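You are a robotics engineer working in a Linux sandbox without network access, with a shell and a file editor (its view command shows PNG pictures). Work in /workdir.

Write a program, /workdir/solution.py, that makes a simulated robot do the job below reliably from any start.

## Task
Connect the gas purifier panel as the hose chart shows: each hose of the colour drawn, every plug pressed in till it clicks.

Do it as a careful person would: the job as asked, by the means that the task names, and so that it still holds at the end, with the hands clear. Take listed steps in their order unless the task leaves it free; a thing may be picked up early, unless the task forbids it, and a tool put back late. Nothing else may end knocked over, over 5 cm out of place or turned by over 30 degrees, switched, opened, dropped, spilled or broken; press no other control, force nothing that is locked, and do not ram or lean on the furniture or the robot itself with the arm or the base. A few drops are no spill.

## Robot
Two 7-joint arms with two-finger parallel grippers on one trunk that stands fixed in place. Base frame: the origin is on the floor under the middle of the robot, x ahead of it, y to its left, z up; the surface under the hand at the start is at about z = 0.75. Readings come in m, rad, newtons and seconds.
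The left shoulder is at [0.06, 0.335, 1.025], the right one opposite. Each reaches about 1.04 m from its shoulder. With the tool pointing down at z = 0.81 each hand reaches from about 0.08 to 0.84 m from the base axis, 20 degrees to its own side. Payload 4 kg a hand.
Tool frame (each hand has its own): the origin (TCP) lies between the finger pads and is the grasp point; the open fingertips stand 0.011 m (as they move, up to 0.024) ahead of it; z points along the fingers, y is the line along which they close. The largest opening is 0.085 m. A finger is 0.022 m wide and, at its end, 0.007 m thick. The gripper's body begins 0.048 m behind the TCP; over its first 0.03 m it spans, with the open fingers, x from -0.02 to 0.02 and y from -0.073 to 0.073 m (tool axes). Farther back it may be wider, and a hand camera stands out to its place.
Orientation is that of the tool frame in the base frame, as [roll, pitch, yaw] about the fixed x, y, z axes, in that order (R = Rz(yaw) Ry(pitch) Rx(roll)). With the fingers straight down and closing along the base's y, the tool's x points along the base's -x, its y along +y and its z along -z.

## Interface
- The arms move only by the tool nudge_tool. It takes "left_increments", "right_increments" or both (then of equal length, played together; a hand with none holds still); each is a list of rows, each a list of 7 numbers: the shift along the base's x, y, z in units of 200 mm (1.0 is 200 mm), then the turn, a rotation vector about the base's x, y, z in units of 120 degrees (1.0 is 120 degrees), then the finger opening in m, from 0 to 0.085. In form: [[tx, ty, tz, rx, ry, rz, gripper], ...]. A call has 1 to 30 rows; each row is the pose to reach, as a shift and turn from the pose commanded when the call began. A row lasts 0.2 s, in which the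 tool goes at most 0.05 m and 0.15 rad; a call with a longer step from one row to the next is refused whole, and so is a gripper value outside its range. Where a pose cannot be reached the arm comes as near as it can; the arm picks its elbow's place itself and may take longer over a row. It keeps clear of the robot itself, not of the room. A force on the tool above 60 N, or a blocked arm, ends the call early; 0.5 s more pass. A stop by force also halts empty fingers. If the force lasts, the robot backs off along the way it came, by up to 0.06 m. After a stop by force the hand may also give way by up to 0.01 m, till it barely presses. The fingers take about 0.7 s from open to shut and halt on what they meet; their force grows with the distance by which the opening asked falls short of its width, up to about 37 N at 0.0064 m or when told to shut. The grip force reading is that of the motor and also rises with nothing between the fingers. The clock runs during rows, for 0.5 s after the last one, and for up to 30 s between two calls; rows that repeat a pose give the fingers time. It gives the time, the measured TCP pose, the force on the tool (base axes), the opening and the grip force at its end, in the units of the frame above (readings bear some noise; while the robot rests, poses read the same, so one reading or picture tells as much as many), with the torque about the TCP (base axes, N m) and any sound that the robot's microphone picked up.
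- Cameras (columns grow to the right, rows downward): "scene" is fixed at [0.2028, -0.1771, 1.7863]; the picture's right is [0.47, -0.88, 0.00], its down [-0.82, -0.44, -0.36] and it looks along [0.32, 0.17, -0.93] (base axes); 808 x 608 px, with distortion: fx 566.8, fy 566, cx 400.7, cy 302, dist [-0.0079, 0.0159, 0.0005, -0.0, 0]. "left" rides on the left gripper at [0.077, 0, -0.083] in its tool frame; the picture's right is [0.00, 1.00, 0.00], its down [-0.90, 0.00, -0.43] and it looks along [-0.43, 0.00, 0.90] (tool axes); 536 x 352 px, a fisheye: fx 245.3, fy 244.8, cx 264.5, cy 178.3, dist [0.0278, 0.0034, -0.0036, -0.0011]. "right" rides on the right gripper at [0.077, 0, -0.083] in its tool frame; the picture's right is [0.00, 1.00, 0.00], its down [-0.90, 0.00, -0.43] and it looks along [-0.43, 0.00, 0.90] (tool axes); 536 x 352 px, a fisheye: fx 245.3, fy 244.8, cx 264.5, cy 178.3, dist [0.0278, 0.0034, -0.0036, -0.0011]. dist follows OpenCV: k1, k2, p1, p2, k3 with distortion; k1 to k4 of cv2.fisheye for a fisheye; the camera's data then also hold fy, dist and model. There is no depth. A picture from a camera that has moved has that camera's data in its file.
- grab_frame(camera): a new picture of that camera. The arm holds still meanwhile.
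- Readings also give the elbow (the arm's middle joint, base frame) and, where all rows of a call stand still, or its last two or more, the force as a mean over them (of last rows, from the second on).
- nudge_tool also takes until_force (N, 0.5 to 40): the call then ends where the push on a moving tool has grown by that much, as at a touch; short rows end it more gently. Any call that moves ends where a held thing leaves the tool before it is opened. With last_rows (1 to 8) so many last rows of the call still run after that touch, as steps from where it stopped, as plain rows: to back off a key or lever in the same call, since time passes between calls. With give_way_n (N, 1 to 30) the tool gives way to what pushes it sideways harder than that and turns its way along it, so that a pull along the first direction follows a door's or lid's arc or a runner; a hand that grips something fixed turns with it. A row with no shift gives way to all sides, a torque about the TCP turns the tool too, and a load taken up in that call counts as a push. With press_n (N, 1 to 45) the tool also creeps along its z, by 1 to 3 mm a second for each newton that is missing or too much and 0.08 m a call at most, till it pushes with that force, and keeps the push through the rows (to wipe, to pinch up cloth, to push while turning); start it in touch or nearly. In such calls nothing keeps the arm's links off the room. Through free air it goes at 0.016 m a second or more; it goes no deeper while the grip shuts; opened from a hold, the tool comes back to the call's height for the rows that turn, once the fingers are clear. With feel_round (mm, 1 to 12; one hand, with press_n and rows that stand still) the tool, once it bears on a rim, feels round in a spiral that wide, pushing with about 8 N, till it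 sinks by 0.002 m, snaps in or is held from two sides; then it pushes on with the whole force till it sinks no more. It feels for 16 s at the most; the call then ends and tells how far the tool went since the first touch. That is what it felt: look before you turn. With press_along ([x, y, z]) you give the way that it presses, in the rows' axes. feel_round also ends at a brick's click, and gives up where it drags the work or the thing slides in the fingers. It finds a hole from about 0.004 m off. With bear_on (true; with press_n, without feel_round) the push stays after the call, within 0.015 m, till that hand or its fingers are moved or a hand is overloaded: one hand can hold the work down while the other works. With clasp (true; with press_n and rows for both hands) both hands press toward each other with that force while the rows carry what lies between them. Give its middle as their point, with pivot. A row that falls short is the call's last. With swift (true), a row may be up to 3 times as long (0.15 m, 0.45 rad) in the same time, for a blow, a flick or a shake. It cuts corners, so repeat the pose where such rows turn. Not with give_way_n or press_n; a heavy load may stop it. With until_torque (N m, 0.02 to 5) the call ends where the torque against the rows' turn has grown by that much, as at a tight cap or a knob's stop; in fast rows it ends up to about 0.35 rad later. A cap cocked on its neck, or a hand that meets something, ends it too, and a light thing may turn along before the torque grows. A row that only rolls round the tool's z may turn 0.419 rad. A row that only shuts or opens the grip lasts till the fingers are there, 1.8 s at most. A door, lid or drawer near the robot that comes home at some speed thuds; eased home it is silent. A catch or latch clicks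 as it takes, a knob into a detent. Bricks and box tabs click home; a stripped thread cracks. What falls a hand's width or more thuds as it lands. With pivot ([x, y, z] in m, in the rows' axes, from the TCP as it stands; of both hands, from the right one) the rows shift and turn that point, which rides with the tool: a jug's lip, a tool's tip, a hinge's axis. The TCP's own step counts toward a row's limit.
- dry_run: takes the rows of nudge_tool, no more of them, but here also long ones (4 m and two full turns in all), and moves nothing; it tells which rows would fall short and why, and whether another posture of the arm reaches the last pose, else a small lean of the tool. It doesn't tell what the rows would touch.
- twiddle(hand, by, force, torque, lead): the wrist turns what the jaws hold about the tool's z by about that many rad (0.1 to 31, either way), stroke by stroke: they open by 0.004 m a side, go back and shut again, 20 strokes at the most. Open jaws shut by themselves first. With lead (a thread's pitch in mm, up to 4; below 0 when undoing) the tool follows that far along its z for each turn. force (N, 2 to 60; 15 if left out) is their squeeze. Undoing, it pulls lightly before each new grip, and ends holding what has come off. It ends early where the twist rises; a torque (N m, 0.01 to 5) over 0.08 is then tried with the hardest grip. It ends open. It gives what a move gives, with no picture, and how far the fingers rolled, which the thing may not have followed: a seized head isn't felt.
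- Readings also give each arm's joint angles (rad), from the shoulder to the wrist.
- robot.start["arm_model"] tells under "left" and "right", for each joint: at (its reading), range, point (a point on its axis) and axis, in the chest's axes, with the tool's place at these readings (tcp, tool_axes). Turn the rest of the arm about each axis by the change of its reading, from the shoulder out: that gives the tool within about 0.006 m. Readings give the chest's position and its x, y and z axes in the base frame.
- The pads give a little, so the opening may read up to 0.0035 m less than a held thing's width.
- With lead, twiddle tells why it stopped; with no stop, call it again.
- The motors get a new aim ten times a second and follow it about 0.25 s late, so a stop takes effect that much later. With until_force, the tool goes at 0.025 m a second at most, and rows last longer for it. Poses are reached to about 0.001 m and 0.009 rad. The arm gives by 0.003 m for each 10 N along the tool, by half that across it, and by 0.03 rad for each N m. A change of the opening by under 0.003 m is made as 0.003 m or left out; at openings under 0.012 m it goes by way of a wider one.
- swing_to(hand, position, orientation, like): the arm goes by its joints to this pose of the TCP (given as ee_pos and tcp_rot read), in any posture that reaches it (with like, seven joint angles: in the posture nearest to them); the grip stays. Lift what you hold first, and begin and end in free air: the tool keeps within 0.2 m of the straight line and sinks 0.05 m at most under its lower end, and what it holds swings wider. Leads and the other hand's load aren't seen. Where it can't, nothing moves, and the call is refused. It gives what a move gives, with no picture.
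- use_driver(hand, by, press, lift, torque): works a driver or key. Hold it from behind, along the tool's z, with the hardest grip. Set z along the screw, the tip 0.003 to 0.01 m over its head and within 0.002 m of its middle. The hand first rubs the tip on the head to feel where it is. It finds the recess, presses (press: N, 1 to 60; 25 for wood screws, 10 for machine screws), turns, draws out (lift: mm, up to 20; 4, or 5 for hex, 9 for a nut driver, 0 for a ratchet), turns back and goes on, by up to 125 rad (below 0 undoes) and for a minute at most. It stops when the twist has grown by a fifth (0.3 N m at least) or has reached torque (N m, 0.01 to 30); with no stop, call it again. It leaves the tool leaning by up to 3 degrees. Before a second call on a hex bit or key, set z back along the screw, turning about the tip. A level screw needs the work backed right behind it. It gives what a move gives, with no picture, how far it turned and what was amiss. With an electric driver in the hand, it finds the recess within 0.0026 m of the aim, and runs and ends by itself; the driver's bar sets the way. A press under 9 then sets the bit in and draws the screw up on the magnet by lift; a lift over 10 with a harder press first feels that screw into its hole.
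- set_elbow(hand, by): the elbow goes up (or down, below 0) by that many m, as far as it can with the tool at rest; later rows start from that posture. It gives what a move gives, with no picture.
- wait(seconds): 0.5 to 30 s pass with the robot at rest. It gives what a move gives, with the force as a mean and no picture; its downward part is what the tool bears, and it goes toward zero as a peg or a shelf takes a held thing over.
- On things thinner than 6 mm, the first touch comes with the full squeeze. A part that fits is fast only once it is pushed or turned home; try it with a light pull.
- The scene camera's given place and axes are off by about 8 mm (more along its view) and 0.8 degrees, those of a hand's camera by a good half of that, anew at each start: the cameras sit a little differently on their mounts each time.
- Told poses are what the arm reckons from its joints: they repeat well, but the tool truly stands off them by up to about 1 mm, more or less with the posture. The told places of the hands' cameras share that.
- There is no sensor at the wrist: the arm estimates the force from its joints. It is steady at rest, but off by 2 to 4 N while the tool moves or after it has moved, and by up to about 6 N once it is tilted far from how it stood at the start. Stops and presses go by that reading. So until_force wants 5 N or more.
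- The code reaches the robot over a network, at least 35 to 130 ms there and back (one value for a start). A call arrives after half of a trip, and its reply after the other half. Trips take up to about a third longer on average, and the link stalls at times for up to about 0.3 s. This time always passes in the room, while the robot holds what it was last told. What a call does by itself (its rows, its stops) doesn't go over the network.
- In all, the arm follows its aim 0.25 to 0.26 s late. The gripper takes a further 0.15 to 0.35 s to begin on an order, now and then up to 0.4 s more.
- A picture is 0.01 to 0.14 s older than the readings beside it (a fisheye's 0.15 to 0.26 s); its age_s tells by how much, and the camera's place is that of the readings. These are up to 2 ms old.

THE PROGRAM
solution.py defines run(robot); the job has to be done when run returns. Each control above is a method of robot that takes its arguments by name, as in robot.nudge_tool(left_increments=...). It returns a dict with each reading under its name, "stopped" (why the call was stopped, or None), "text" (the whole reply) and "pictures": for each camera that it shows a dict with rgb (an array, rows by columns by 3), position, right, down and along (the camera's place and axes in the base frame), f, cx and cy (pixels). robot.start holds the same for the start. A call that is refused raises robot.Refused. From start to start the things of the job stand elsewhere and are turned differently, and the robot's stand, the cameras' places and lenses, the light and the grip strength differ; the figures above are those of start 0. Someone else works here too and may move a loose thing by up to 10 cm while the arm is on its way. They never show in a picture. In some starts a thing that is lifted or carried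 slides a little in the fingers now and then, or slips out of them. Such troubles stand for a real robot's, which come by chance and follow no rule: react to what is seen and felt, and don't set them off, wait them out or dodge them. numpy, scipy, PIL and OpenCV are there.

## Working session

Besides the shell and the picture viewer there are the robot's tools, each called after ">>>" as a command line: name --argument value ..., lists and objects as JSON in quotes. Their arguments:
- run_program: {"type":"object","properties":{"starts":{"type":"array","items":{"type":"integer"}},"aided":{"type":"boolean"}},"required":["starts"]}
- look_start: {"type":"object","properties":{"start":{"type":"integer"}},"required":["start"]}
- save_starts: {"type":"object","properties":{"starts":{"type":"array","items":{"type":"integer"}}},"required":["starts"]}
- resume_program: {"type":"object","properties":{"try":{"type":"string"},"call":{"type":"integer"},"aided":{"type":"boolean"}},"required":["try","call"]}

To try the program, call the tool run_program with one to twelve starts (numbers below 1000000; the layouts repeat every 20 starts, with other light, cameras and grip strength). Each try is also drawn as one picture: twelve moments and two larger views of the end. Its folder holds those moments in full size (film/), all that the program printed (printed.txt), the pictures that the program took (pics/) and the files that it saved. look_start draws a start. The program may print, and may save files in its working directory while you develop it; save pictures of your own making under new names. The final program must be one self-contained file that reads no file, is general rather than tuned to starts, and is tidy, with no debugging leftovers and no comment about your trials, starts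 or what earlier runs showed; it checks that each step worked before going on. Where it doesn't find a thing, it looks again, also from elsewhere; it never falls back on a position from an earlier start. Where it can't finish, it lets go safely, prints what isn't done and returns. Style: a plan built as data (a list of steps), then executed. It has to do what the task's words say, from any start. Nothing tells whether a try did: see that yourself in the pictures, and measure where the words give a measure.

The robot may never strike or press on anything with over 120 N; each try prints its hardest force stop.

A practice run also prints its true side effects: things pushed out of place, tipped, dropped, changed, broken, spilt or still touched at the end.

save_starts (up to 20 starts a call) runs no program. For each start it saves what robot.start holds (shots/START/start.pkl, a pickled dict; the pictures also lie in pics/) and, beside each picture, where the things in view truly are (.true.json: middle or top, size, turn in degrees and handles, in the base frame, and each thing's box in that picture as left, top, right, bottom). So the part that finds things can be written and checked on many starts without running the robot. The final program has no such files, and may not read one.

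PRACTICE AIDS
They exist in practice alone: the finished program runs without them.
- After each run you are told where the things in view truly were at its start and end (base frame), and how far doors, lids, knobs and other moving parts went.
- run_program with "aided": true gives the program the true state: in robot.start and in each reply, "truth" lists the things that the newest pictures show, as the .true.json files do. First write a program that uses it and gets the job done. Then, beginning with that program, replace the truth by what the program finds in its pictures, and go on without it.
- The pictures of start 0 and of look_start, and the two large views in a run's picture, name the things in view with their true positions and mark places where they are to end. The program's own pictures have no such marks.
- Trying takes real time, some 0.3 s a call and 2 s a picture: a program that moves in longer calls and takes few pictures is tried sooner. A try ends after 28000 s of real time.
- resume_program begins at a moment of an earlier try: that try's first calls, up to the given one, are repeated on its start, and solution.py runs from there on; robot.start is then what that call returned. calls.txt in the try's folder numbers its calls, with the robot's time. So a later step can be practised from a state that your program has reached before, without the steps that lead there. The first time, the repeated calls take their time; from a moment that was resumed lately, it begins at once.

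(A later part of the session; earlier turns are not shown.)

```bash
cd /workdir && ls && cat mk.sh && cat src/a_base.py
```

```text
__pycache__
cal6.pkl
cam.py
exp.py
geo.py
kin.py
kin2.py
lay.py
lib.py
mk.sh
mont.py
off.py
pics
runs
shots
smoke.py
solution.py
src
start0
sw.py
t.py
tab.py
tri.py
v
#!/bin/bash
# usage: mk.sh 'RESUME=("019_start6",55); STOP=3'
cd /workdir; (cat src/[a-d]_*.py src/rec.py src/dev.py; echo 'RESUME=STOP=EXPERIMENT=None'; echo "$1") > solution.py; python3 -m py_compile solution.py
"""Connect the gas purifier panel as its hose chart shows.

The plugs lie flat but have to go in upright. So one hand lifts a hose by one plug, the other hand catches the
hanging plug from above, and the first hand lets go and catches its own plug the same way. Then both hands carry
the hose to the panel and press one plug after the other in till it clicks. All is measured with the hand cameras.
"""
import copy
from collections import namedtuple

import cv2
import numpy as np
from scipy.optimize import least_squares
from scipy.spatial.transform import Rotation

HANDS = ("left", "right")
SIDE = {"left": 1, "right": -1}
OTHER = {"left": "right", "right": "left"}
UP = np.array([0.0, 0.0, 1.0])

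# The panel: its sockets as (forward, left) from its middle, in m.
TABLE_Z = 0.75
PANEL_HEIGHT = 0.04
PANEL_HALF = np.array([0.109, 0.178])
SOCKETS = {
    "HELIUM": (0.066, 0.150), "HYDROGEN": (0.0, 0.150), "AIR": (-0.066, 0.150),
    "OXYGEN IN": (0.078, 0.078), "MOISTURE IN": (0.026, 0.078),
    "DUST IN": (-0.026, 0.078), "CARBON IN": (-0.078, 0.078),
    "OXYGEN OUT": (0.078, -0.078), "MOISTURE OUT": (0.026, -0.078),
    "DUST OUT": (-0.026, -0.078), "CARBON OUT": (-0.078, -0.078),
    "CARRIER": (0.066, -0.150), "FUEL": (0.0, -0.150), "FLAME": (-0.066, -0.150),
}
LAYOUT = np.array(list(SOCKETS.values()))

# A plug: a coloured cylinder with a metal pin in front and the hose behind. Its place is that cylinder's middle.
PLUG_RADIUS = 0.0075
PLUG_HALF = 0.013
PLUG_TIP = 0.025
HOSE_LENGTH = 0.26
# Each colour's least and greatest hue, and its saturation.
COLOURS = {"brown": (0.21, 0.56, 0.31), "red": (-0.2, 0.21, 0.6), "blue": (0.15, 0.62, 0.38)}


class Trouble(Exception):
    """A step did not work."""


# ---------------------------------------------------------------- geometry

def unit(v):
    v = np.asarray(v, float)
    return v / np.linalg.norm(v)


def turn(vector):
    return cv2.Rodrigues(np.asarray(vector, float))[0]


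def turn_between(start, end):
    return Rotation.from_matrix(end @ start.T).as_rotvec()


def wrap(angle):
    return (angle + np.pi) % (2 * np.pi) - np.pi


def heading(degrees):
    return np.array([np.cos(np.radians(degrees)), np.sin(np.radians(degrees)), 0.0])


def lean(azimuth, tilt, axis=-UP):
    """Tool axes with the fingers `tilt` degrees off `axis`, the wrist and the camera toward `azimuth`."""
    out = heading(azimuth)
    out = unit(out - axis * (out @ axis))
    sin, cos = np.sin(np.radians(tilt)), np.cos(np.radians(tilt))
    x, z = out * cos + axis * sin, axis * cos - out * sin
    return np.column_stack([x, np.cross(z, x), z])


def on_panel(panel, places):
    """Base coordinates of places on the top of a panel given as (x, y, z, yaw)."""
    places = np.asarray(places, float)
    flat = np.concatenate([places, np.zeros(places.shape[:-1] + (1,))], -1)
    return flat @ turn(UP * panel[3]).T + panel[:3]


def panel_place(panel, points):
    return ((np.asarray(points) - panel[:3]) @ turn(UP * panel[3]))[..., :2]


# ---------------------------------------------------------------- the robot

class Arm:
    """One arm's kinematics, used to choose postures that keep its joints off their limits."""

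    def __init__(self, hand, start):
        model, chest = start["arm_model"][hand], np.array(start["chest position"])
        self.side = SIDE[hand]
        self.at, self.range = np.array(model["at"]), np.array(model["range"])
        self.points = np.array(model["point"]) + chest
        self.axes = np.array([unit(axis) for axis in model["axis"]])
        self.tcp, self.tool = np.array(model["tcp"]) + chest, np.array(model["tool_axes"]).T
        self.shoulder, elbow, wrist = self.points[[1, 3, 5]]
        self.upper, self.fore = np.linalg.norm(elbow - self.shoulder), np.linalg.norm(wrist - elbow)
        self.hand = np.linalg.norm(self.tcp - wrist)

    def forward(self, joints):
        rot, shift, points, axes = np.eye(3), np.zeros(3), [], []
        for point, axis, angle in zip(self.points, self.axes, joints - self.at):
            points.append(rot @ point + shift)
            axes.append(rot @ axis)
            step = turn(axes[-1] * angle)
            rot, shift = step @ rot, step @ (shift - points[-1]) + points[-1]
        return rot @ self.tcp + shift, rot @ self.tool, np.array(points), np.array(axes)

    def reaches(self, position, rot):
        return np.linalg.norm(position - self.hand * rot[:, 2] - self.shoulder) < self.upper + self.fore - 0.02

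    def solve(self, position, rot, swivel):
        """Joint angles with the elbow `swivel` degrees outward and the wrist bent backward."""
        line = position - self.hand * rot[:, 2] - self.shoulder
        length, line = np.linalg.norm(line), unit(line)
        along = (self.upper ** 2 - self.fore ** 2 + length ** 2) / (2 * length)
        bend = turn(-line * self.side * np.radians(swivel)) @ unit(UP - line * line[2])
        elbow = self.shoulder + line * along + bend * np.sqrt(max(self.upper ** 2 - along ** 2, 0))
        round_line = np.cross(line, bend)
        joints = np.array([0, 1.1, -1.2, 1.6, 1.4, 0.9, 2.0])
        for _ in range(100):
            at, tool, points, axes = self.forward(joints)
            error = np.r_[position - at, 0.3 * turn_between(tool, rot), round_line @ (elbow - points[3])]
            if np.linalg.norm(error) < 3e-4:
                if wrap(joints[5]) > 0:
                    joints[4:] = joints[4] + np.pi, -joints[5], joints[6] + np.pi
                return wrap(joints)
            swing = np.r_[np.cross(axes[:3], points[3] - points[:3]) @ round_line, np.zeros(4)]
            jacobian = np.vstack([np.cross(axes, at - points).T, 0.3 * axes.T, swing])
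            change = jacobian.T @ np.linalg.solve(jacobian @ jacobian.T + 1e-5 * np.eye(7), error)
            joints += change * min(1, 0.4 / np.abs(change).max())
        return None

    def posture(self, position, rot):
        for swivel in (60, 45, 75, 30):
            joints = self.solve(position, rot, swivel)
            if joints is not None and np.all((joints > self.range[:, 0] + 0.1) & (joints < self.range[:, 1] - 0.1)):
                return joints
        return None


class Rig:
    """Moves the hands to poses given in the base frame, and takes their pictures."""

    ROW_TURN = 0.14
    MOST_ROWS = 30

    def __init__(self, robot):
        self.robot, self.reading = robot, robot.start
        self.arms = {hand: Arm(hand, robot.start) for hand in HANDS}
        self.aim = {hand: self.pose(hand) for hand in HANDS}
        self.opening = {hand: min(self.width(hand), 0.085) for hand in HANDS}
        self.mount = {hand: np.zeros(6) for hand in HANDS}
        self.white = {hand: np.ones(3) for hand in HANDS}

    def pose(self, hand):
        rot = Rotation.from_euler("xyz", self.reading[hand + "_tcp_rot"]).as_matrix()
        return np.array(self.reading[hand + "_ee_pos"], float), rot

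    def width(self, hand):
        return self.reading[hand + "_width"]

    def heard(self, sound):
        return sound in str(self.reading.get("heard"))

    def rows(self, hand, poses):
        position, rot = self.aim[hand]
        return [[*((p - position) / 0.2), *(turn_between(rot, r) / np.radians(120)), opening]
                for p, r, opening in poses]

    def move(self, *legs, step=0.04, rest=0, **options):
        """Go through legs, each {hand: (position, rot, opening)} with None for what stays. True if all was reached."""
        now = {hand: (*self.aim[hand], self.opening[hand]) for leg in legs for hand in leg}
        path = []
        for leg in legs:
            goal = {hand: tuple(old if new is None else new for old, new in zip(now[hand], leg.get(hand, [None] * 3)))
                    for hand in now}
            shift = {hand: goal[hand][0] - now[hand][0] for hand in now}
            spin = {hand: turn_between(now[hand][1], goal[hand][1]) for hand in now}
            count = 1 + int(max(max(np.linalg.norm(shift[hand]) / step, np.linalg.norm(spin[hand]) / self.ROW_TURN)
                                for hand in now))
            path += [{hand: (now[hand][0] + shift[hand] * k / count, turn(spin[hand] * k / count) @ now[hand][1],
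                             goal[hand][2]) for hand in now} for k in range(1, count + 1)]
            now = goal
        path += [path[-1]] * rest
        for first in range(0, len(path), self.MOST_ROWS):
            if not self.play(path[first:first + self.MOST_ROWS], **options):
                return False
        return True

    def play(self, path, **options):
        rows = {hand + "_increments": self.rows(hand, [row[hand] for row in path]) for hand in path[0]}
        self.reading = self.robot.nudge_tool(**rows, **options)
        reached = not self.reading["stopped"]
        for hand, (position, rot, opening) in path[-1].items():
            self.opening[hand] = opening
            at, tool = self.pose(hand)
            off = np.linalg.norm(at - position) > 0.006 or np.linalg.norm(turn_between(tool, rot)) > 0.05
            self.aim[hand] = (at, tool) if off or self.reading["stopped"] else (position, rot)
            reached = reached and not off
        return reached

    def grip(self, hand, opening):
        self.move({hand: (None, None, opening)})

    def press(self, hand, force, spin=np.zeros(3), **options):
        """Press straight down with shut fingers, turning the hand by `spin` meanwhile."""
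        rows = [[0, 0, 0, *(spin * share / np.radians(120)), 0] for share in (0.25, 0.5, 0.75, 1, 1)]
        self.reading = self.robot.nudge_tool(**{hand + "_increments": rows}, press_n=force, press_along=[0, 0, -1],
                                             **options)
        self.aim[hand] = self.pose(hand)

    def swing(self, hand, position, rot):
        """Go to a pose by the joints, into a posture that leaves room to work. True if it was reached."""
        joints = self.arms[hand].posture(position, rot)
        if joints is None:
            return False
        try:
            self.reading = self.robot.swing_to(hand=hand, position=list(position), like=list(joints),
                                               orientation=list(Rotation.from_matrix(rot).as_euler("xyz")))
        except self.robot.Refused:
            return False
        there = np.linalg.norm(self.pose(hand)[0] - position) < 0.006
        self.aim[hand] = (position, rot) if there else self.pose(hand)
        return there

    def wait(self, seconds):
        self.reading = self.robot.wait(seconds=seconds)

    def look(self, hand):
        picture = self.robot.grab_frame(camera=hand)["pictures"][hand]
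        return View(picture, hand, self.white[hand]).mounted(self.mount[hand])
```

```bash
cd /workdir && cat src/b_view.py src/c_plug.py
```

```text
# ---------------------------------------------------------------- pictures

class View:
    """A picture of a hand's fisheye camera, with that camera's place."""

    def __init__(self, picture, hand, white=1.0):
        self.hand = hand
        self.rgb = (np.asarray(picture["rgb"]) / white).astype(np.float32)
        self.grey = self.rgb.mean(2)
        self.position = np.array(picture["position"], float)
        left, _, right = np.linalg.svd(np.column_stack([picture["right"], picture["down"], picture["along"]]))
        self.axes = left @ right
        self.focal = np.array([picture["f"], picture.get("fy", picture["f"])])
        self.centre = np.array([picture["cx"], picture["cy"]])
        self.lens = np.r_[np.array(picture["dist"], float)[3::-1], 1]

    def mounted(self, error):
        """The same view with the camera shifted and turned by the error of its mount."""
        view = copy.copy(self)
        view.position = self.position + self.axes @ error[:3]
        view.axes = self.axes @ turn(error[3:])
        return view

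    def project(self, points):
        local = (np.asarray(points, float) - self.position) @ self.axes
        radius = np.hypot(local[..., 0], local[..., 1]) + 1e-12
        angle = np.minimum(np.arctan2(radius, local[..., 2]), 1.45)
        scale = angle * np.polyval(self.lens, angle * angle) / radius
        return local[..., :2] * scale[..., None] * self.focal + self.centre

    def sample(self, image, points):
        return sample(image, self.project(points))

    def pixels_per_metre(self, points):
        return self.focal[0] / np.linalg.norm(points - self.position, axis=-1)

    def chroma(self, colour):
        """How far each pixel is from grey toward the colour, and how bright it is in that colour."""
        red, green, blue = np.moveaxis(cv2.GaussianBlur(self.rgb, (0, 0), 0.6), 2, 0)
        strong, middle, weak = (blue, green, red) if colour == "blue" else (red, green, blue)
        low, high, _ = COLOURS[colour]
        hue = (middle - weak) / np.maximum(strong - weak, 1)
        gate = np.clip(np.minimum(hue - low, high - hue) / 0.08 + 0.5, 0, 1)
        return gate * np.maximum(strong - middle, 0), strong

    def tint(self, colour):
        """1 where the picture has a plug's colour, 0 where it has not."""
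        chroma, bright = self.chroma(colour)
        return np.clip(chroma / (bright + 12) / COLOURS[colour][2] * 1.6 - 0.3, 0, 1)


def sample(image, pixels):
    flat = np.asarray(pixels, np.float32).reshape(-1, 2)
    width = min(len(flat), 4096)
    padded = np.pad(flat, ((0, -len(flat) % width), (0, 0))).reshape(-1, width, 2)
    values = cv2.remap(image, padded, None, cv2.INTER_LINEAR)
    return values.reshape((-1,) + image.shape[2:])[:len(flat)].reshape(np.shape(pixels)[:-1] + image.shape[2:])


def level_grid(x_range, y_range, z, step):
    x, y = np.meshgrid(np.arange(*x_range, step), np.arange(*y_range, step), indexing="ij")
    return np.stack([x, y, np.full_like(x, z)], -1)


def socket_pattern(step):
    """A socket from above: a dark hole within a dark ring."""
    half = int(0.012 / step)
    radius = np.hypot(*np.mgrid[-half:half + 1, -half:half + 1]) * step
    hole = np.clip((0.0035 - radius) / step + 0.5, 0, 1)
    ring = np.clip((0.0013 - abs(radius - 0.009)) / step + 0.5, 0, 1)
    return cv2.GaussianBlur((1 - hole - 0.75 * ring).astype(np.float32), (0, 0), 0.0006 / step)


def find_panel(views):
    """The panel's rough pose, from where the layout of its sockets fits best, and how well it fits (0 to 1)."""
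    step, z = 0.001, TABLE_Z + PANEL_HEIGHT
    grid, pattern = level_grid((0.25, 0.95), (-0.45, 0.5), z, step), socket_pattern(step)
    noise = np.random.default_rng(0).normal(size=grid.shape[:2]).astype(np.float32)
    score = np.max([cv2.matchTemplate(view.sample(view.grey, grid) + noise, pattern, cv2.TM_CCOEFF_NORMED)
                    for view in views], 0)
    score = cv2.dilate(np.pad(np.clip(score, 0, 1) ** 2, len(pattern) // 2), np.ones((9, 9)))
    score = cv2.GaussianBlur(score, (0, 0), 2)[::2, ::2]
    best = (0, None)
    for yaw in np.radians(np.arange(-30, 31, 1.0)):
        offsets = np.round(on_panel([0, 0, 0, yaw], LAYOUT)[:, :2] / (2 * step)).astype(int)
        total = sum(np.roll(score, -offset, (0, 1)) for offset in offsets) / len(offsets)
        i, j = np.unravel_index(total.argmax(), total.shape)
        if total[i, j] > best[0]:
            best = (total[i, j], np.r_[grid[2 * i, 2 * j], yaw])
    return best[1], best[0]


def find_socket(view, place, within):
    """The free socket that the view shows near a place, as a point at that height, or None."""
    step = 0.0004
    pattern = socket_pattern(step)
    reach = int(within / step)
    half = (reach + len(pattern) // 2) * step
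    patch = view.sample(view.grey, place + level_grid((-half, half + step / 2), (-half, half + step / 2), 0, step))
    score = cv2.matchTemplate(patch, pattern, cv2.TM_CCOEFF_NORMED)
    i, j = np.unravel_index(score.argmax(), score.shape)
    if score[i, j] < 0.72 or min(i, j) == 0 or max(i, j) == 2 * reach:
        return None
    fine = [0.5 * (a - c) / (a - 2 * b + c) for a, b, c in (score[i - 1:i + 2, j], score[i, j - 1:j + 2])]
    return place + step * np.array([i - reach + fine[0], j - reach + fine[1], 0])


def calibrate(views, panel):
    """Fit the panel's pose and both cameras' mount errors to the sockets seen. Also gives how many agree per hand."""
    def mounted(values):
        return [view.mounted(values[4:10] if view.hand == "left" else values[10:]) for view in views]

    def misfit(values):
        sockets = on_panel(values[:4], LAYOUT)
        pixels = np.array([view.project(sockets) for view in mounted(values)])
        return np.r_[(pixels[which, socket] - found).ravel() / 0.3, (values[2] - panel[2]) / 0.0003,
                     values[4:] / np.tile([0.004] * 3 + [0.008] * 3, 2)]

    values = np.r_[panel, np.zeros(12)]
    for within in (0.015, 0.006):
        seen = [(i, k, view.project(point)) for i, view in enumerate(mounted(values))
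                for k, place in enumerate(on_panel(values[:4], LAYOUT))
                for point in [find_socket(view, place, within)] if point is not None]
        if len(seen) < 12:
            raise Trouble("the panel's sockets are not to be seen")
        which, socket, found = (np.array(column) for column in zip(*seen))
        fit = least_squares(misfit, values, loss="soft_l1", x_scale=0.001)
        values = fit.x
    good = np.linalg.norm(fit.fun[:2 * len(seen)].reshape(-1, 2), axis=1) < 4
    agree = {hand: sum(views[i].hand == hand for i in which[good]) for hand in HANDS}
    return values[:4], {"left": values[4:10], "right": values[10:]}, agree


def white_of(views, panel):
    """The colour cast of a camera, from the grey top of the panel."""
    spots = on_panel(panel, [(a, b) for a in np.linspace(-0.1, 0.1, 9) for b in (-0.172, -0.11, 0.11, 0.172)])
    seen = np.concatenate([view.sample(view.rgb, spots) for view in views])
    seen = seen[seen.min(1) > 0.5 * np.percentile(seen, 90)]
    return np.median(seen / seen[:, 1:2], 0)


# ---------------------------------------------------------------- plugs

Plug = namedtuple("Plug", "place axis match")


def outline(view, place, axis):
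    """Points of a plug's coloured outline in a view, and the outline's outward normals in the picture."""
    sight = view.position - place
    along = sight @ axis
    facing = sight - along * axis
    edge = np.arccos(min(PLUG_RADIUS / np.linalg.norm(facing), 0.9))
    u, v = unit(facing), np.cross(axis, unit(facing))
    points, tangents = [], []
    for sign in (1, -1):
        for level in np.linspace(-0.8, 0.8, 12) * PLUG_HALF:
            points.append(level * axis + PLUG_RADIUS * (u * np.cos(edge) + v * sign * np.sin(edge)))
            tangents.append(axis)
        face_seen = sign * along > PLUG_HALF
        spread = np.linspace(-0.65, 0.65, 12)
        for angle in np.pi + spread[abs(spread) > 0.35] * (np.pi - edge) if face_seen else spread * edge:
            points.append(sign * PLUG_HALF * axis + PLUG_RADIUS * (u * np.cos(angle) + v * np.sin(angle)))
            tangents.append(v * np.cos(angle) - u * np.sin(angle))
    points = place + np.array(points)
    pixels = view.project(points)
    normals = (view.project(points + 1e-4 * np.array(tangents)) - pixels)[:, ::-1] * [1, -1]
    normals /= np.linalg.norm(normals, axis=1, keepdims=True) + 1e-12
    return points, pixels, normals * np.sign(np.sum(normals * (pixels - view.project(place)), 1))[:, None]


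def edge_offsets(chroma, pixels, normals, reach):
    """How far along each normal the colour ends, in pixels, and how sharply."""
    steps = np.arange(-reach - 1, reach + 1.01, 0.25)
    profile = sample(chroma, pixels[:, None] + steps[:, None] * normals[:, None])
    fall, steps = profile[:, :-6] - profile[:, 6:], steps[3:-3]
    peak = (fall * np.exp(-0.5 * (steps / reach) ** 2)).argmax(1)
    weight = np.maximum(fall, 0) ** 2 * (abs(steps - steps[peak][:, None]) <= 1) + 1e-9
    return (weight * steps).sum(1) / weight.sum(1), fall[np.arange(len(fall)), peak]


def fit_plug(views, colour, place, axis, slack, frame=np.eye(3)):
    """Fit a plug to its outline in some views. Slack is how far it may shift (m) and turn (rad) in the frame."""
    chromas = [view.chroma(colour)[0] for view in views]
    total, slack = np.zeros(6), np.array(slack)
    for reach in (0.005, 0.004, 0.003, 0.002, 0.002, 0.0015, 0.0015, 0.0015):
        rows, targets, matches = [np.diag(1 / slack)], [-total / slack], []
        for view, chroma in zip(views, chromas):
            points, pixels, normals = outline(view, place, axis)
            pixel_reach = max(2.0, reach * view.pixels_per_metre(place))
            offsets, sharp = edge_offsets(chroma, pixels, normals, pixel_reach)
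            sure = np.clip(sharp / max(0.5 * np.median(sharp), 4), 0, 1)
            weight = sure / np.sqrt(1 + (offsets / (0.35 * pixel_reach)) ** 2) / 0.6
            motions = [np.broadcast_to(e, points.shape) for e in frame.T] + [np.cross(e, points - place) for e in frame.T]
            slopes = [np.sum((view.project(points + 1e-4 * motion) - pixels) * normals, 1) / 1e-4 for motion in motions]
            rows.append(np.transpose(slopes) * weight[:, None])
            targets.append(offsets * weight)
            matches.append(np.mean((sure > 0.6) & (abs(offsets) < 1.2)))
        change = np.linalg.lstsq(np.vstack(rows), np.concatenate(targets), rcond=None)[0]
        total += change
        place, axis = place + frame @ change[:3], turn(frame @ change[3:]) @ axis
    return Plug(place, axis, np.array(matches))


def lying_plugs(view, colour, z, radius):
    """The plugs of a colour that lie flat at about a height, in front of a camera that looks down."""
    step = 0.001
    x, y = view.position[:2] + view.axes[:2, 2] * (view.position[2] - z)
    grid = level_grid((x - radius, x + radius), (y - radius, y + radius), z, step)
    tint = view.sample(view.tint(colour), grid)
    offsets = np.moveaxis(np.mgrid[-20:21, -20:21], 0, 2) * step
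    yaws, scores = np.arange(-90, 90, 15), []
    for yaw in yaws:
        along, across = abs(offsets @ heading(yaw)[:2]), abs(offsets @ heading(yaw + 90)[:2])
        body = (along < PLUG_HALF - 0.001) & (across < PLUG_RADIUS - 0.001)
        margin = (along < PLUG_HALF + 0.006) & (across < PLUG_RADIUS + 0.006)
        margin &= (along > PLUG_HALF + 0.002) | (across > PLUG_RADIUS + 0.002)
        scores.append(cv2.filter2D(tint, -1, body / body.sum() - margin / margin.sum()))
    best = np.max(scores, 0)
    plugs = []
    for i, j in np.argwhere((best > 0.5) & (best == cv2.dilate(best, np.ones((15, 15))))):
        axis = heading(yaws[np.argmax([score[i, j] for score in scores])])
        plug = fit_plug([view], colour, grid[i, j], axis, [0.005, 0.005, 0.0003, 0.01, 0.01, 0.3])
        red, _, blue = view.sample(view.rgb, plug.place[None])[0]
        if plug.match[0] > 0.6 and (colour != "brown" or blue > 0.3 * red):
            plugs.append(plug)
    return plugs


def crowding(view, plug):
    """How much of the room that the fingers need on both sides of a lying plug is taken (0 to about 1)."""
    side = np.cross(UP, plug.axis)
    along, across = np.meshgrid(np.arange(-0.016, 0.017, 0.002), np.arange(0.011, 0.046, 0.001))
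    room = np.array([plug.place + along[..., None] * plug.axis + sign * across[..., None] * side for sign in (1, -1)])
    grey = view.sample(view.grey, room)
    coloured = np.max([view.sample(view.tint(colour), room) for colour in COLOURS], 0)
    dark = grey < 0.45 * np.percentile(grey, 80)
    return np.mean(6 * coloured * (across < 0.027) + 3 * dark * (coloured < 0.1))


def hanging_plug(views, colour, below):
    """The plug that hangs on its hose below a point, from two or more views, or None."""
    step = 0.003
    grid = np.moveaxis(np.mgrid[-0.11:0.11:step, -0.14:0.14:step, -HOSE_LENGTH - 0.05:-0.15:step], 0, 3) + below
    score = np.ones(grid.shape[:3], np.float32)
    for view in views:
        tint = view.tint(colour)
        size = PLUG_RADIUS * view.pixels_per_metre(grid)
        pixels = view.project(grid)
        blob = np.zeros_like(score)
        for radius in 3.5 * 1.3 ** np.arange(7):
            chosen = abs(np.log(size / radius)) <= np.log(1.3) / 2
            if chosen.any():
                spots = cv2.GaussianBlur(tint, (0, 0), 0.6 * radius) - 0.7 * cv2.GaussianBlur(tint, (0, 0), 2 * radius)
                blob[chosen] = sample(spots, pixels[chosen])
        score *= np.maximum(blob, 0)
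    plugs = []
    for _ in range(4):
        peak = np.unravel_index(score.argmax(), score.shape)
        if score[peak] < 0.25 ** len(views):
            break
        plugs.append(fit_plug(views, colour, grid[peak], -UP, [0.01] * 3 + [0.3] * 3))
        score[np.linalg.norm(grid - grid[peak], axis=-1) < 0.02] = 0
    plug = max(plugs, key=lambda plug: plug.match.sum(), default=None)
    return plug if plug is not None and plug.match.min() > 0.45 and plug.match.mean() > 0.6 else None
```

```bash
cd /workdir && cat src/d_job.py src/dev.py src/rec.py
```

```text
# ---------------------------------------------------------------- the job

class Job:
    GRIP_AT = np.array([-0.004, 0.0, 0.0145])   # where a caught plug's middle lies in the tool frame
    GRIP_TILT = 30                              # degrees between the fingers and a caught plug
    PRESS = 26                                  # N

    def __init__(self, robot):
        self.rig = Rig(robot)
        self.panel = self.station = None
        self.lying = {colour: [] for colour in COLOURS}
        self.held = dict.fromkeys(HANDS)
        self.seated = {}

    def socket(self, name):
        return on_panel(self.panel, SOCKETS[name])

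    # ---- looking round

    def survey(self):
        """Find the panel, calibrate the cameras on its sockets and find the hoses."""
        rig = self.rig
        views = [View(rig.reading["pictures"][hand], hand) for hand in HANDS]
        panel, _ = find_panel(views)
        for hand in HANDS:
            if not rig.swing(hand, np.array([0.44, SIDE[hand] * 0.27, 1.03]), lean(180, 0)):
                raise Trouble(f"the {hand} arm does not get into its working posture")
        x, y = panel[:2]
        views = []
        for ahead, aside, height, azimuth, tilt in ((0.45, 0.22, 0.99, 180, 0), (0.68, 0.24, 0.96, 180, 0),
                                                    (x, 0.12, 0.93, 105, 30), (x + 0.01, 0.12, 0.90, 175, 28)):
            rig.move({hand: (np.array([ahead, y + side * aside, height]), lean(side * azimuth, tilt), 0.085)
                      for hand, side in SIDE.items()}, rest=2)
            views += [rig.look(hand) for hand in HANDS]
        self.panel, rig.mount, agree = calibrate(views, panel)
        if min(agree.values()) < 10:
            raise Trouble("a camera sees too few of the sockets")
        views = [view.mounted(rig.mount[view.hand]) for view in views]
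        for hand in HANDS:
            rig.white[hand] = white_of([view for view in views if view.hand == hand], self.panel)
        for view in views[:4]:
            view.rgb = view.rgb / rig.white[view.hand]
        for colour in COLOURS:
            self.lying[colour] = self.choices(views[:4], colour, 0.24)
        self.station = np.array([max(0.37, self.panel[0] - 0.19), 0.5 * self.panel[1], 0.90])

    def choices(self, views, colour, radius):
        """The loose plugs of a colour in some views, the one to take first in front."""
        found = []
        for view in views:
            for plug in lying_plugs(view, colour, TABLE_Z + PLUG_RADIUS, radius):
                ahead, aside = panel_place(self.panel, plug.place)
                gap = np.linalg.norm(np.maximum(abs(np.array([ahead, aside])) - PANEL_HALF, 0))
                if gap < 0.005 or (plug.place[0] > 0.775 and abs(aside) < 0.235):
                    continue
                by_chart = max(0.0, 0.29 - abs(aside)) if ahead > 0.09 else 0.0
                cost = crowding(view, plug) + 15 * max(0.0, 0.055 - gap) + 2 * by_chart - plug.place[0]
                found.append((np.linalg.norm(plug.place - view.position), cost, plug))
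        chosen = []
        for _, cost, plug in sorted(found, key=lambda item: item[0]):
            if all(np.linalg.norm(plug.place - other.place) > 0.012 for _, other in chosen):
                chosen.append((cost, plug))
        return [plug for _, plug in sorted(chosen, key=lambda item: item[0])]

    # ---- moving about

    def rest_pose(self, hand):
        return np.array([0.44, self.panel[1] + SIDE[hand] * 0.22, 1.02]), lean(SIDE[hand] * 150, 20), 0.05

    def holds(self, hand):
        return 0.010 < self.rig.width(hand) < 0.0185

    # ---- one hose

    def pick_pose(self, hand, plug, above):
        azimuth = np.degrees(np.arctan2(plug.axis[1], plug.axis[0]))
        azimuth += 180 * (plug.axis[0] > 0)
        for tilt in range(0, 31, 3):
            rot = lean(azimuth, tilt)
            position = plug.place - 0.018 * rot[:, 2]
            position[2] = plug.place[2] - 0.005 + 0.023 * -rot[2, 2] + 0.011 * -rot[2, 0]
            if self.rig.arms[hand].reaches(position + 0.08 * UP, rot):
                break
        return position + above * UP, rot

    def fetch(self, colour):
        """Take a hose of the colour off the table by one plug."""
        rig = self.rig
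        if not self.lying[colour]:
            raise Trouble(f"no loose {colour} hose is in sight")
        plug = self.lying[colour][0]
        hand = "left" if plug.place[1] > 0.5 * self.panel[1] else "right"
        rig.move({hand: (*self.pick_pose(hand, plug, 0.2), 0.05), OTHER[hand]: self.rest_pose(OTHER[hand])},
                 {hand: (*self.pick_pose(hand, plug, 0.09), 0.05)}, rest=2)
        view = rig.look(hand)
        near = [other for other in self.choices([view], colour, 0.12) if np.linalg.norm(other.place - plug.place) < 0.07]
        self.lying[colour] = [other for other in self.lying[colour] if np.linalg.norm(other.place - plug.place) > 0.055]
        if not near:
            raise Trouble(f"the {colour} plug is no longer where it was")
        plug = near[0]
        note("lying", plug)
        rig.move({hand: (*self.pick_pose(hand, plug, 0.05), 0.03)})
        rig.move({hand: (*self.pick_pose(hand, plug, 0), 0.03)}, step=0.02, rest=1)
        rig.grip(hand, 0)
        if not self.holds(hand):
            rig.move({hand: (*self.pick_pose(hand, plug, 0), 0.03)}, {hand: (*self.pick_pose(hand, plug, 0.2), 0.03)})
            raise Trouble(f"the fingers missed the {colour} plug")
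        self.held[hand] = ACROSS
        side = SIDE[hand]
        top = np.array([min(plug.place[0] + 0.02, 0.72), plug.place[1], 1.10])
        front = np.array([self.station[0] + 0.03, plug.place[1], 1.14])
        rig.move({hand: (*self.pick_pose(hand, plug, 0.12), None)}, {hand: (top, lean(side * 165, 28), None)},
                 {hand: (front, lean(side * 130, 25), None)}, step=0.035)

    def hang_pose(self, hand):
        aside, above = (0.07, 0.245) if self.held[hand] is ACROSS else (0.045, 0.21)
        return self.station + [-0.02, SIDE[hand] * aside, above], lean(SIDE[hand] * 115, 28), None

    def watch_pose(self, hand):
        return self.station + [0.08, SIDE[hand] * 0.08, 0.06], lean(SIDE[hand] * 95, 30), 0.05

    def catch_pose(self, hand, plug, back):
        rot = lean(SIDE[hand] * 115, self.GRIP_TILT, plug.axis)
        return plug.place - rot @ self.GRIP_AT + back * (rot @ [0.866, 0, -0.5]), rot

    def catch(self, colour, hand):
        """Take the plug that hangs from the other hand, so that its pin points out of the fingers."""
        rig, holder = self.rig, OTHER[hand]
        watch = self.watch_pose(hand)
        rig.move({holder: self.hang_pose(holder), hand: (watch[0] + [-0.03, SIDE[hand] * 0.08, 0], *watch[1:])},
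                 {hand: watch})
        rig.wait(2)
        views = [rig.look(holder), rig.look(hand)]
        plug = hanging_plug(views, colour, rig.pose(holder)[0])
        if plug is None:
            raise Trouble(f"no {colour} plug is to be seen hanging")
        note("hanging", plug)
        rig.move({hand: (*self.catch_pose(hand, plug, 0.10), None)}, {hand: (*self.catch_pose(hand, plug, 0.04), None)},
                 rest=2)
        views.append(rig.look(hand))
        plug = fit_plug(views, colour, plug.place, plug.axis, [0.005] * 3 + [0.2] * 3)
        note("hanging2", plug)
        rig.move({hand: (*self.catch_pose(hand, plug, 0), None)}, step=0.02, rest=1)
        position, rot = rig.pose(hand)
        rig.grip(hand, 0)
        if not self.holds(hand):
            rig.grip(hand, 0.05)
            rig.move({hand: (*self.catch_pose(hand, plug, 0.10), None)})
            raise Trouble(f"the fingers missed the hanging {colour} plug")
        self.held[hand] = Plug(rot.T @ (plug.place - position) * [1, 0, 1], unit(rot.T @ plug.axis * [1, 0, 1]), None)
        note("held", self.held[hand], hand)

    def let_hang(self, hand):
        """Let go of a plug, so that it hangs from the other hand."""
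        rig, side = self.rig, SIDE[hand]
        low = self.station + [0, side * 0.09, 0.06]
        rig.move({OTHER[hand]: self.hang_pose(OTHER[hand]), hand: (low, lean(side * 115, 30), None)})
        rig.grip(hand, 0.05)
        self.held[hand] = None
        rig.move({hand: (low + [-0.02, side * 0.07, 0.02], None, None)})

    def plug_pose(self, hand, socket, azimuth, above):
        """The pose that sets the held plug upright, its tip so far above a socket."""
        plug = self.held[hand]
        rot = lean(azimuth, np.degrees(np.arctan2(plug.axis[0], plug.axis[2])))
        return self.socket(socket) + above * UP - rot @ (plug.place + PLUG_TIP * plug.axis), rot

    def plug_in(self, colour, hand, socket):
        """Press the held plug into a socket till it clicks, and let go of it."""
        rig, side, other = self.rig, SIDE[hand], OTHER[hand]
        azimuth = side * (160 if self.held[other] is not None else 105 if SOCKETS[socket][0] == 0 else 140)
        legs = [{hand: (*self.plug_pose(hand, socket, azimuth, above), None)} for above in (0.11, 0.014)]
        if self.held[other] is not None:
            for leg, above in zip(legs, (0.17, 0.09)):
                leg[other] = (self.socket(socket) + [0, -side * 0.16, above], lean(-side * 110, 35), None)
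        else:
            legs[0][hand] = (*self.plug_pose(hand, socket, azimuth, 0.06), None)
        rig.move(*legs, step=0.03, rest=2)
        view = rig.look(hand)
        note("hover", self.held[hand], hand, view, socket)
        rig.move({hand: (*self.plug_pose(hand, socket, azimuth, 0.002), None)})
        rig.press(hand, self.PRESS, feel_round=7)
        depth = self.plug_pose(hand, socket, azimuth, 0)[0][2] - rig.pose(hand)[0][2]
        note("pressed", depth, rig.reading.get("heard"))
        if not rig.heard("snap") and not (depth > 0.004 and self.rock(hand, socket)):
            rig.move({hand: (*self.plug_pose(hand, socket, azimuth, 0.02), None)})
            raise Trouble(f"the plug did not click into {socket}")
        self.seated[socket] = colour
        self.let_go(hand)

    def rock(self, hand, socket):
        """Rock a plug that sticks halfway, while pressing it. True if it clicked."""
        for degrees in (-5, -5, 10, 5, 5):
            position, rot = self.rig.pose(hand)
            self.rig.press(hand, self.PRESS, rot[:, 1] * np.radians(degrees), pivot=list(self.socket(socket) - position))
            if self.rig.heard("snap"):
                return True
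        return False

    def let_go(self, hand):
        rig = self.rig
        position, rot = rig.pose(hand)
        out = unit(rot[:, 0] * [1, 1, 0])
        rig.grip(hand, 0.025)
        self.held[hand] = None
        rig.move({hand: (position + 0.025 * out + 0.012 * UP, None, None)},
                 {hand: (position + 0.06 * out + 0.07 * UP, None, None)}, step=0.02)
        rig.move({hand: (position + [-0.08, SIDE[hand] * 0.10, 0.16], None, None)})

    def connect(self, colour, *ends):
        """Join two sockets by a hose, always doing next what the hands' and the hose's state call for."""
        ends = dict(zip(HANDS, sorted(ends, key=lambda name: -SOCKETS[name][1])))
        first = min(HANDS, key=lambda hand: abs(SOCKETS[ends[hand]][1]))
        troubles = 0
        while not all(socket in self.seated for socket in ends.values()):
            checkpoint(self)
            for hand in HANDS:
                if self.held[hand] is not None and not self.holds(hand):
                    self.held[hand] = None
            holding = [hand for hand in HANDS if self.held[hand] is not None]
            across = [hand for hand in holding if self.held[hand] is ACROSS]
            try:
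                if not holding:
                    self.fetch(colour)
                elif ends[first] in self.seated:
                    self.plug_in(colour, holding[0], ends[OTHER[first]])
                elif len(holding) == 1:
                    self.catch(colour, OTHER[holding[0]])
                elif across:
                    self.let_hang(across[0])
                else:
                    self.plug_in(colour, first, ends[first])
            except Trouble as trouble:
                print(trouble)
                troubles += 1
                if troubles > 2:
                    raise

    def park(self):
        self.rig.move({hand: self.rest_pose(hand) for hand in HANDS}, rest=2)
        for hand in HANDS:
            self.rig.look(hand)


ACROSS = "across the fingers"

CHART = [
    ("brown", "OXYGEN OUT", "CARRIER"),
    ("brown", "OXYGEN IN", "MOISTURE OUT"),
    ("brown", "HELIUM", "MOISTURE IN"),
    ("blue", "AIR", "DUST IN"),
    ("blue", "DUST OUT", "FLAME"),
    ("red", "CARBON OUT", "FUEL"),
    ("red", "HYDROGEN", "CARBON IN"),
]
PLAN = [(Job.survey,)] + [(Job.connect, *hose) for hose in CHART] + [(Job.park,)]


def run(robot):
    job = Job(robot)
    for step, *arguments in PLAN:
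        step(job, *arguments)
REC=[]; STEP=[0]
def _true(place):
    T=[t for t in (REC[0].truth or []) if 'plug' in t['name']]
    if not T: return None
    t=min(T,key=lambda t:np.linalg.norm(t['centre']-place))
    return t if np.linalg.norm(t['centre']-place)<0.03 else None
def note(tag,*a):
    r3=lambda v,k=3:np.round(v,k).tolist()
    if a and isinstance(a[0],Plug):
        pl=a[0]; extra=''
        if len(a)>1:
            p,R=REC[1].rig.pose(a[1]); extra=f'inhand {r3(pl.place*1000,1)} {np.degrees(np.arctan2(pl.axis[0],pl.axis[2])):.1f}'; pl=Plug(p+R@pl.place,R@pl.axis,pl.match)
        t=_true(pl.place); e=''
        if t:
            y,ti=np.radians([t['yaw'],t['tilt']]); h=np.array([-np.sin(y),np.cos(y),0])
            c=[s*h*np.sin(ti)-UP*np.cos(ti) for s in(1,-1)]; ang=min(np.degrees(np.arccos(min(1,abs(x@pl.axis)))) for x in c)
            e=f"ERR {r3((pl.place+0.002*pl.axis-t['centre'])*1000,1)} ang {ang:.1f} truetilt {t['tilt']}"
        log('  ##',tag,r3(pl.place),f'tilt {np.degrees(np.arccos(-pl.axis[2])):.1f}',None if pl.match is None else r3(pl.match,2),extra,e)
    else: log('  ##',tag,*a)
def checkpoint(job):
    n=REC[0].n+REC[0].base; rig=job.rig; rb=rig.robot; rig.robot=None
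    pickle.dump((STEP[0],{k:(v if k!='rig' else {a:(b if a!='arms' else {h:x.__dict__ for h,x in b.items()}) for a,b in v.__dict__.items() if a!='reading'}) for k,v in _plain(job.__dict__).items()}),open(f'state_{n}.pkl','wb')); rig.robot=rb
    log('== checkpoint',n,'step',STEP[0],{h:(v if v is None or v is ACROSS else 'along') for h,v in job.held.items()},len(job.seated),[np.round(rig.reading[h+'_joint angles'],1).tolist() for h in HANDS])
def _plain(x):
    if isinstance(x,Plug): return ('PLUG',*x)
    if isinstance(x,dict): return {k:_plain(v) for k,v in x.items()}
    if isinstance(x,list): return [_plain(v) for v in x]
    return x
def _rich(x):
    if isinstance(x,tuple) and len(x) and isinstance(x[0],str) and x[0]=='PLUG': return Plug(*x[1:])
    if isinstance(x,str) and x==ACROSS: return ACROSS
    if isinstance(x,dict): return {k:_rich(v) for k,v in x.items()}
    if isinstance(x,list): return [_rich(v) for v in x]
    return x
_print=print
def print(*a): _print(*a); log('  !!',*a)
def run(robot):
    rec=Recorder(robot); rec.base=0; first=0
    if RESUME:
        first,d=pickle.load(open(f'/workdir/runs/{RESUME[0]}/state_{RESUME[1]}.pkl','rb')); rec.base=RESUME[1]
        rec.start=dict(robot.start,arm_model=pickle.load(open('/workdir/shots/0/start.pkl','rb'))['arm_model'])
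        job=Job(rec); r=d.pop('rig'); arms=r.pop('arms'); r.pop('robot'); job.rig.__dict__.update(r); job.__dict__.update(_rich(d))
        for h in HANDS: job.rig.arms[h].__dict__.update(arms[h])
    else: job=Job(rec)
    REC[:]=[rec,job]
    if EXPERIMENT: return EXPERIMENT(job)
    for i,(step,*arguments) in enumerate(PLAN):
        if i<first or (STOP and STOP<=i<len(PLAN)-1): continue
        STEP[0]=i; log('==== step',i,step.__name__,arguments)
        step(job,*arguments)
    _print('real',round(time.time()-rec.t0))

# ================= development harness (not part of the final program)
import pickle, time, os, traceback
LOG=[]
def log(*a):
    if not LOG: LOG.append(open('trace.txt','w',buffering=1))
    LOG[0].write(' '.join(map(str,a))+'\n')
class Recorder:
    def __init__(s,robot):
        s._r=robot; s.Refused=robot.Refused; s.start=robot.start; s.n=0; s.truth=robot.start.get('truth'); s.t0=time.time(); s.last=robot.start
        s.f=open('log.pkl','wb'); pickle.dump(('start',{},robot.start),s.f)
    def __getattr__(s,name):
        def call(**kw):
            t=time.time()
            try: r=getattr(s._r,name)(**kw)
            except s.Refused as e:
                log(f'      [refused {name}: {e}]'); raise
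            s.n+=1; pickle.dump((name,kw,r),s.f); s.f.flush()
            if r.get('truth'): s.truth=r['truth']
            if 't' in r: s.last=r
            extra=[l for l in r['text'].split('\n') if not l.startswith(('t:','left_','right_','chest','left joints','right joints'))] if name!='grab_frame' else kw['camera']
            hs=[h for h in ('left','right') if h+'_increments' in kw or kw.get('hand')==h]
            log(f"      [{s.n} {name} t={r.get('t','')} real={time.time()-s.t0:.0f}(+{time.time()-t:.1f})",*[f"{h[0]}:{np.round(r[h+'_ee_pos'],3).tolist()} w={r[h+'_width']} F={r[h+'_contact_force']}" for h in hs],extra or '',']')
            return r
        return call
```

```bash
cd /workdir && ./mk.sh '' && tail -3 solution.py
```

```text
    _print('real',round(time.time()-rec.t0))
RESUME=STOP=EXPERIMENT=None
```

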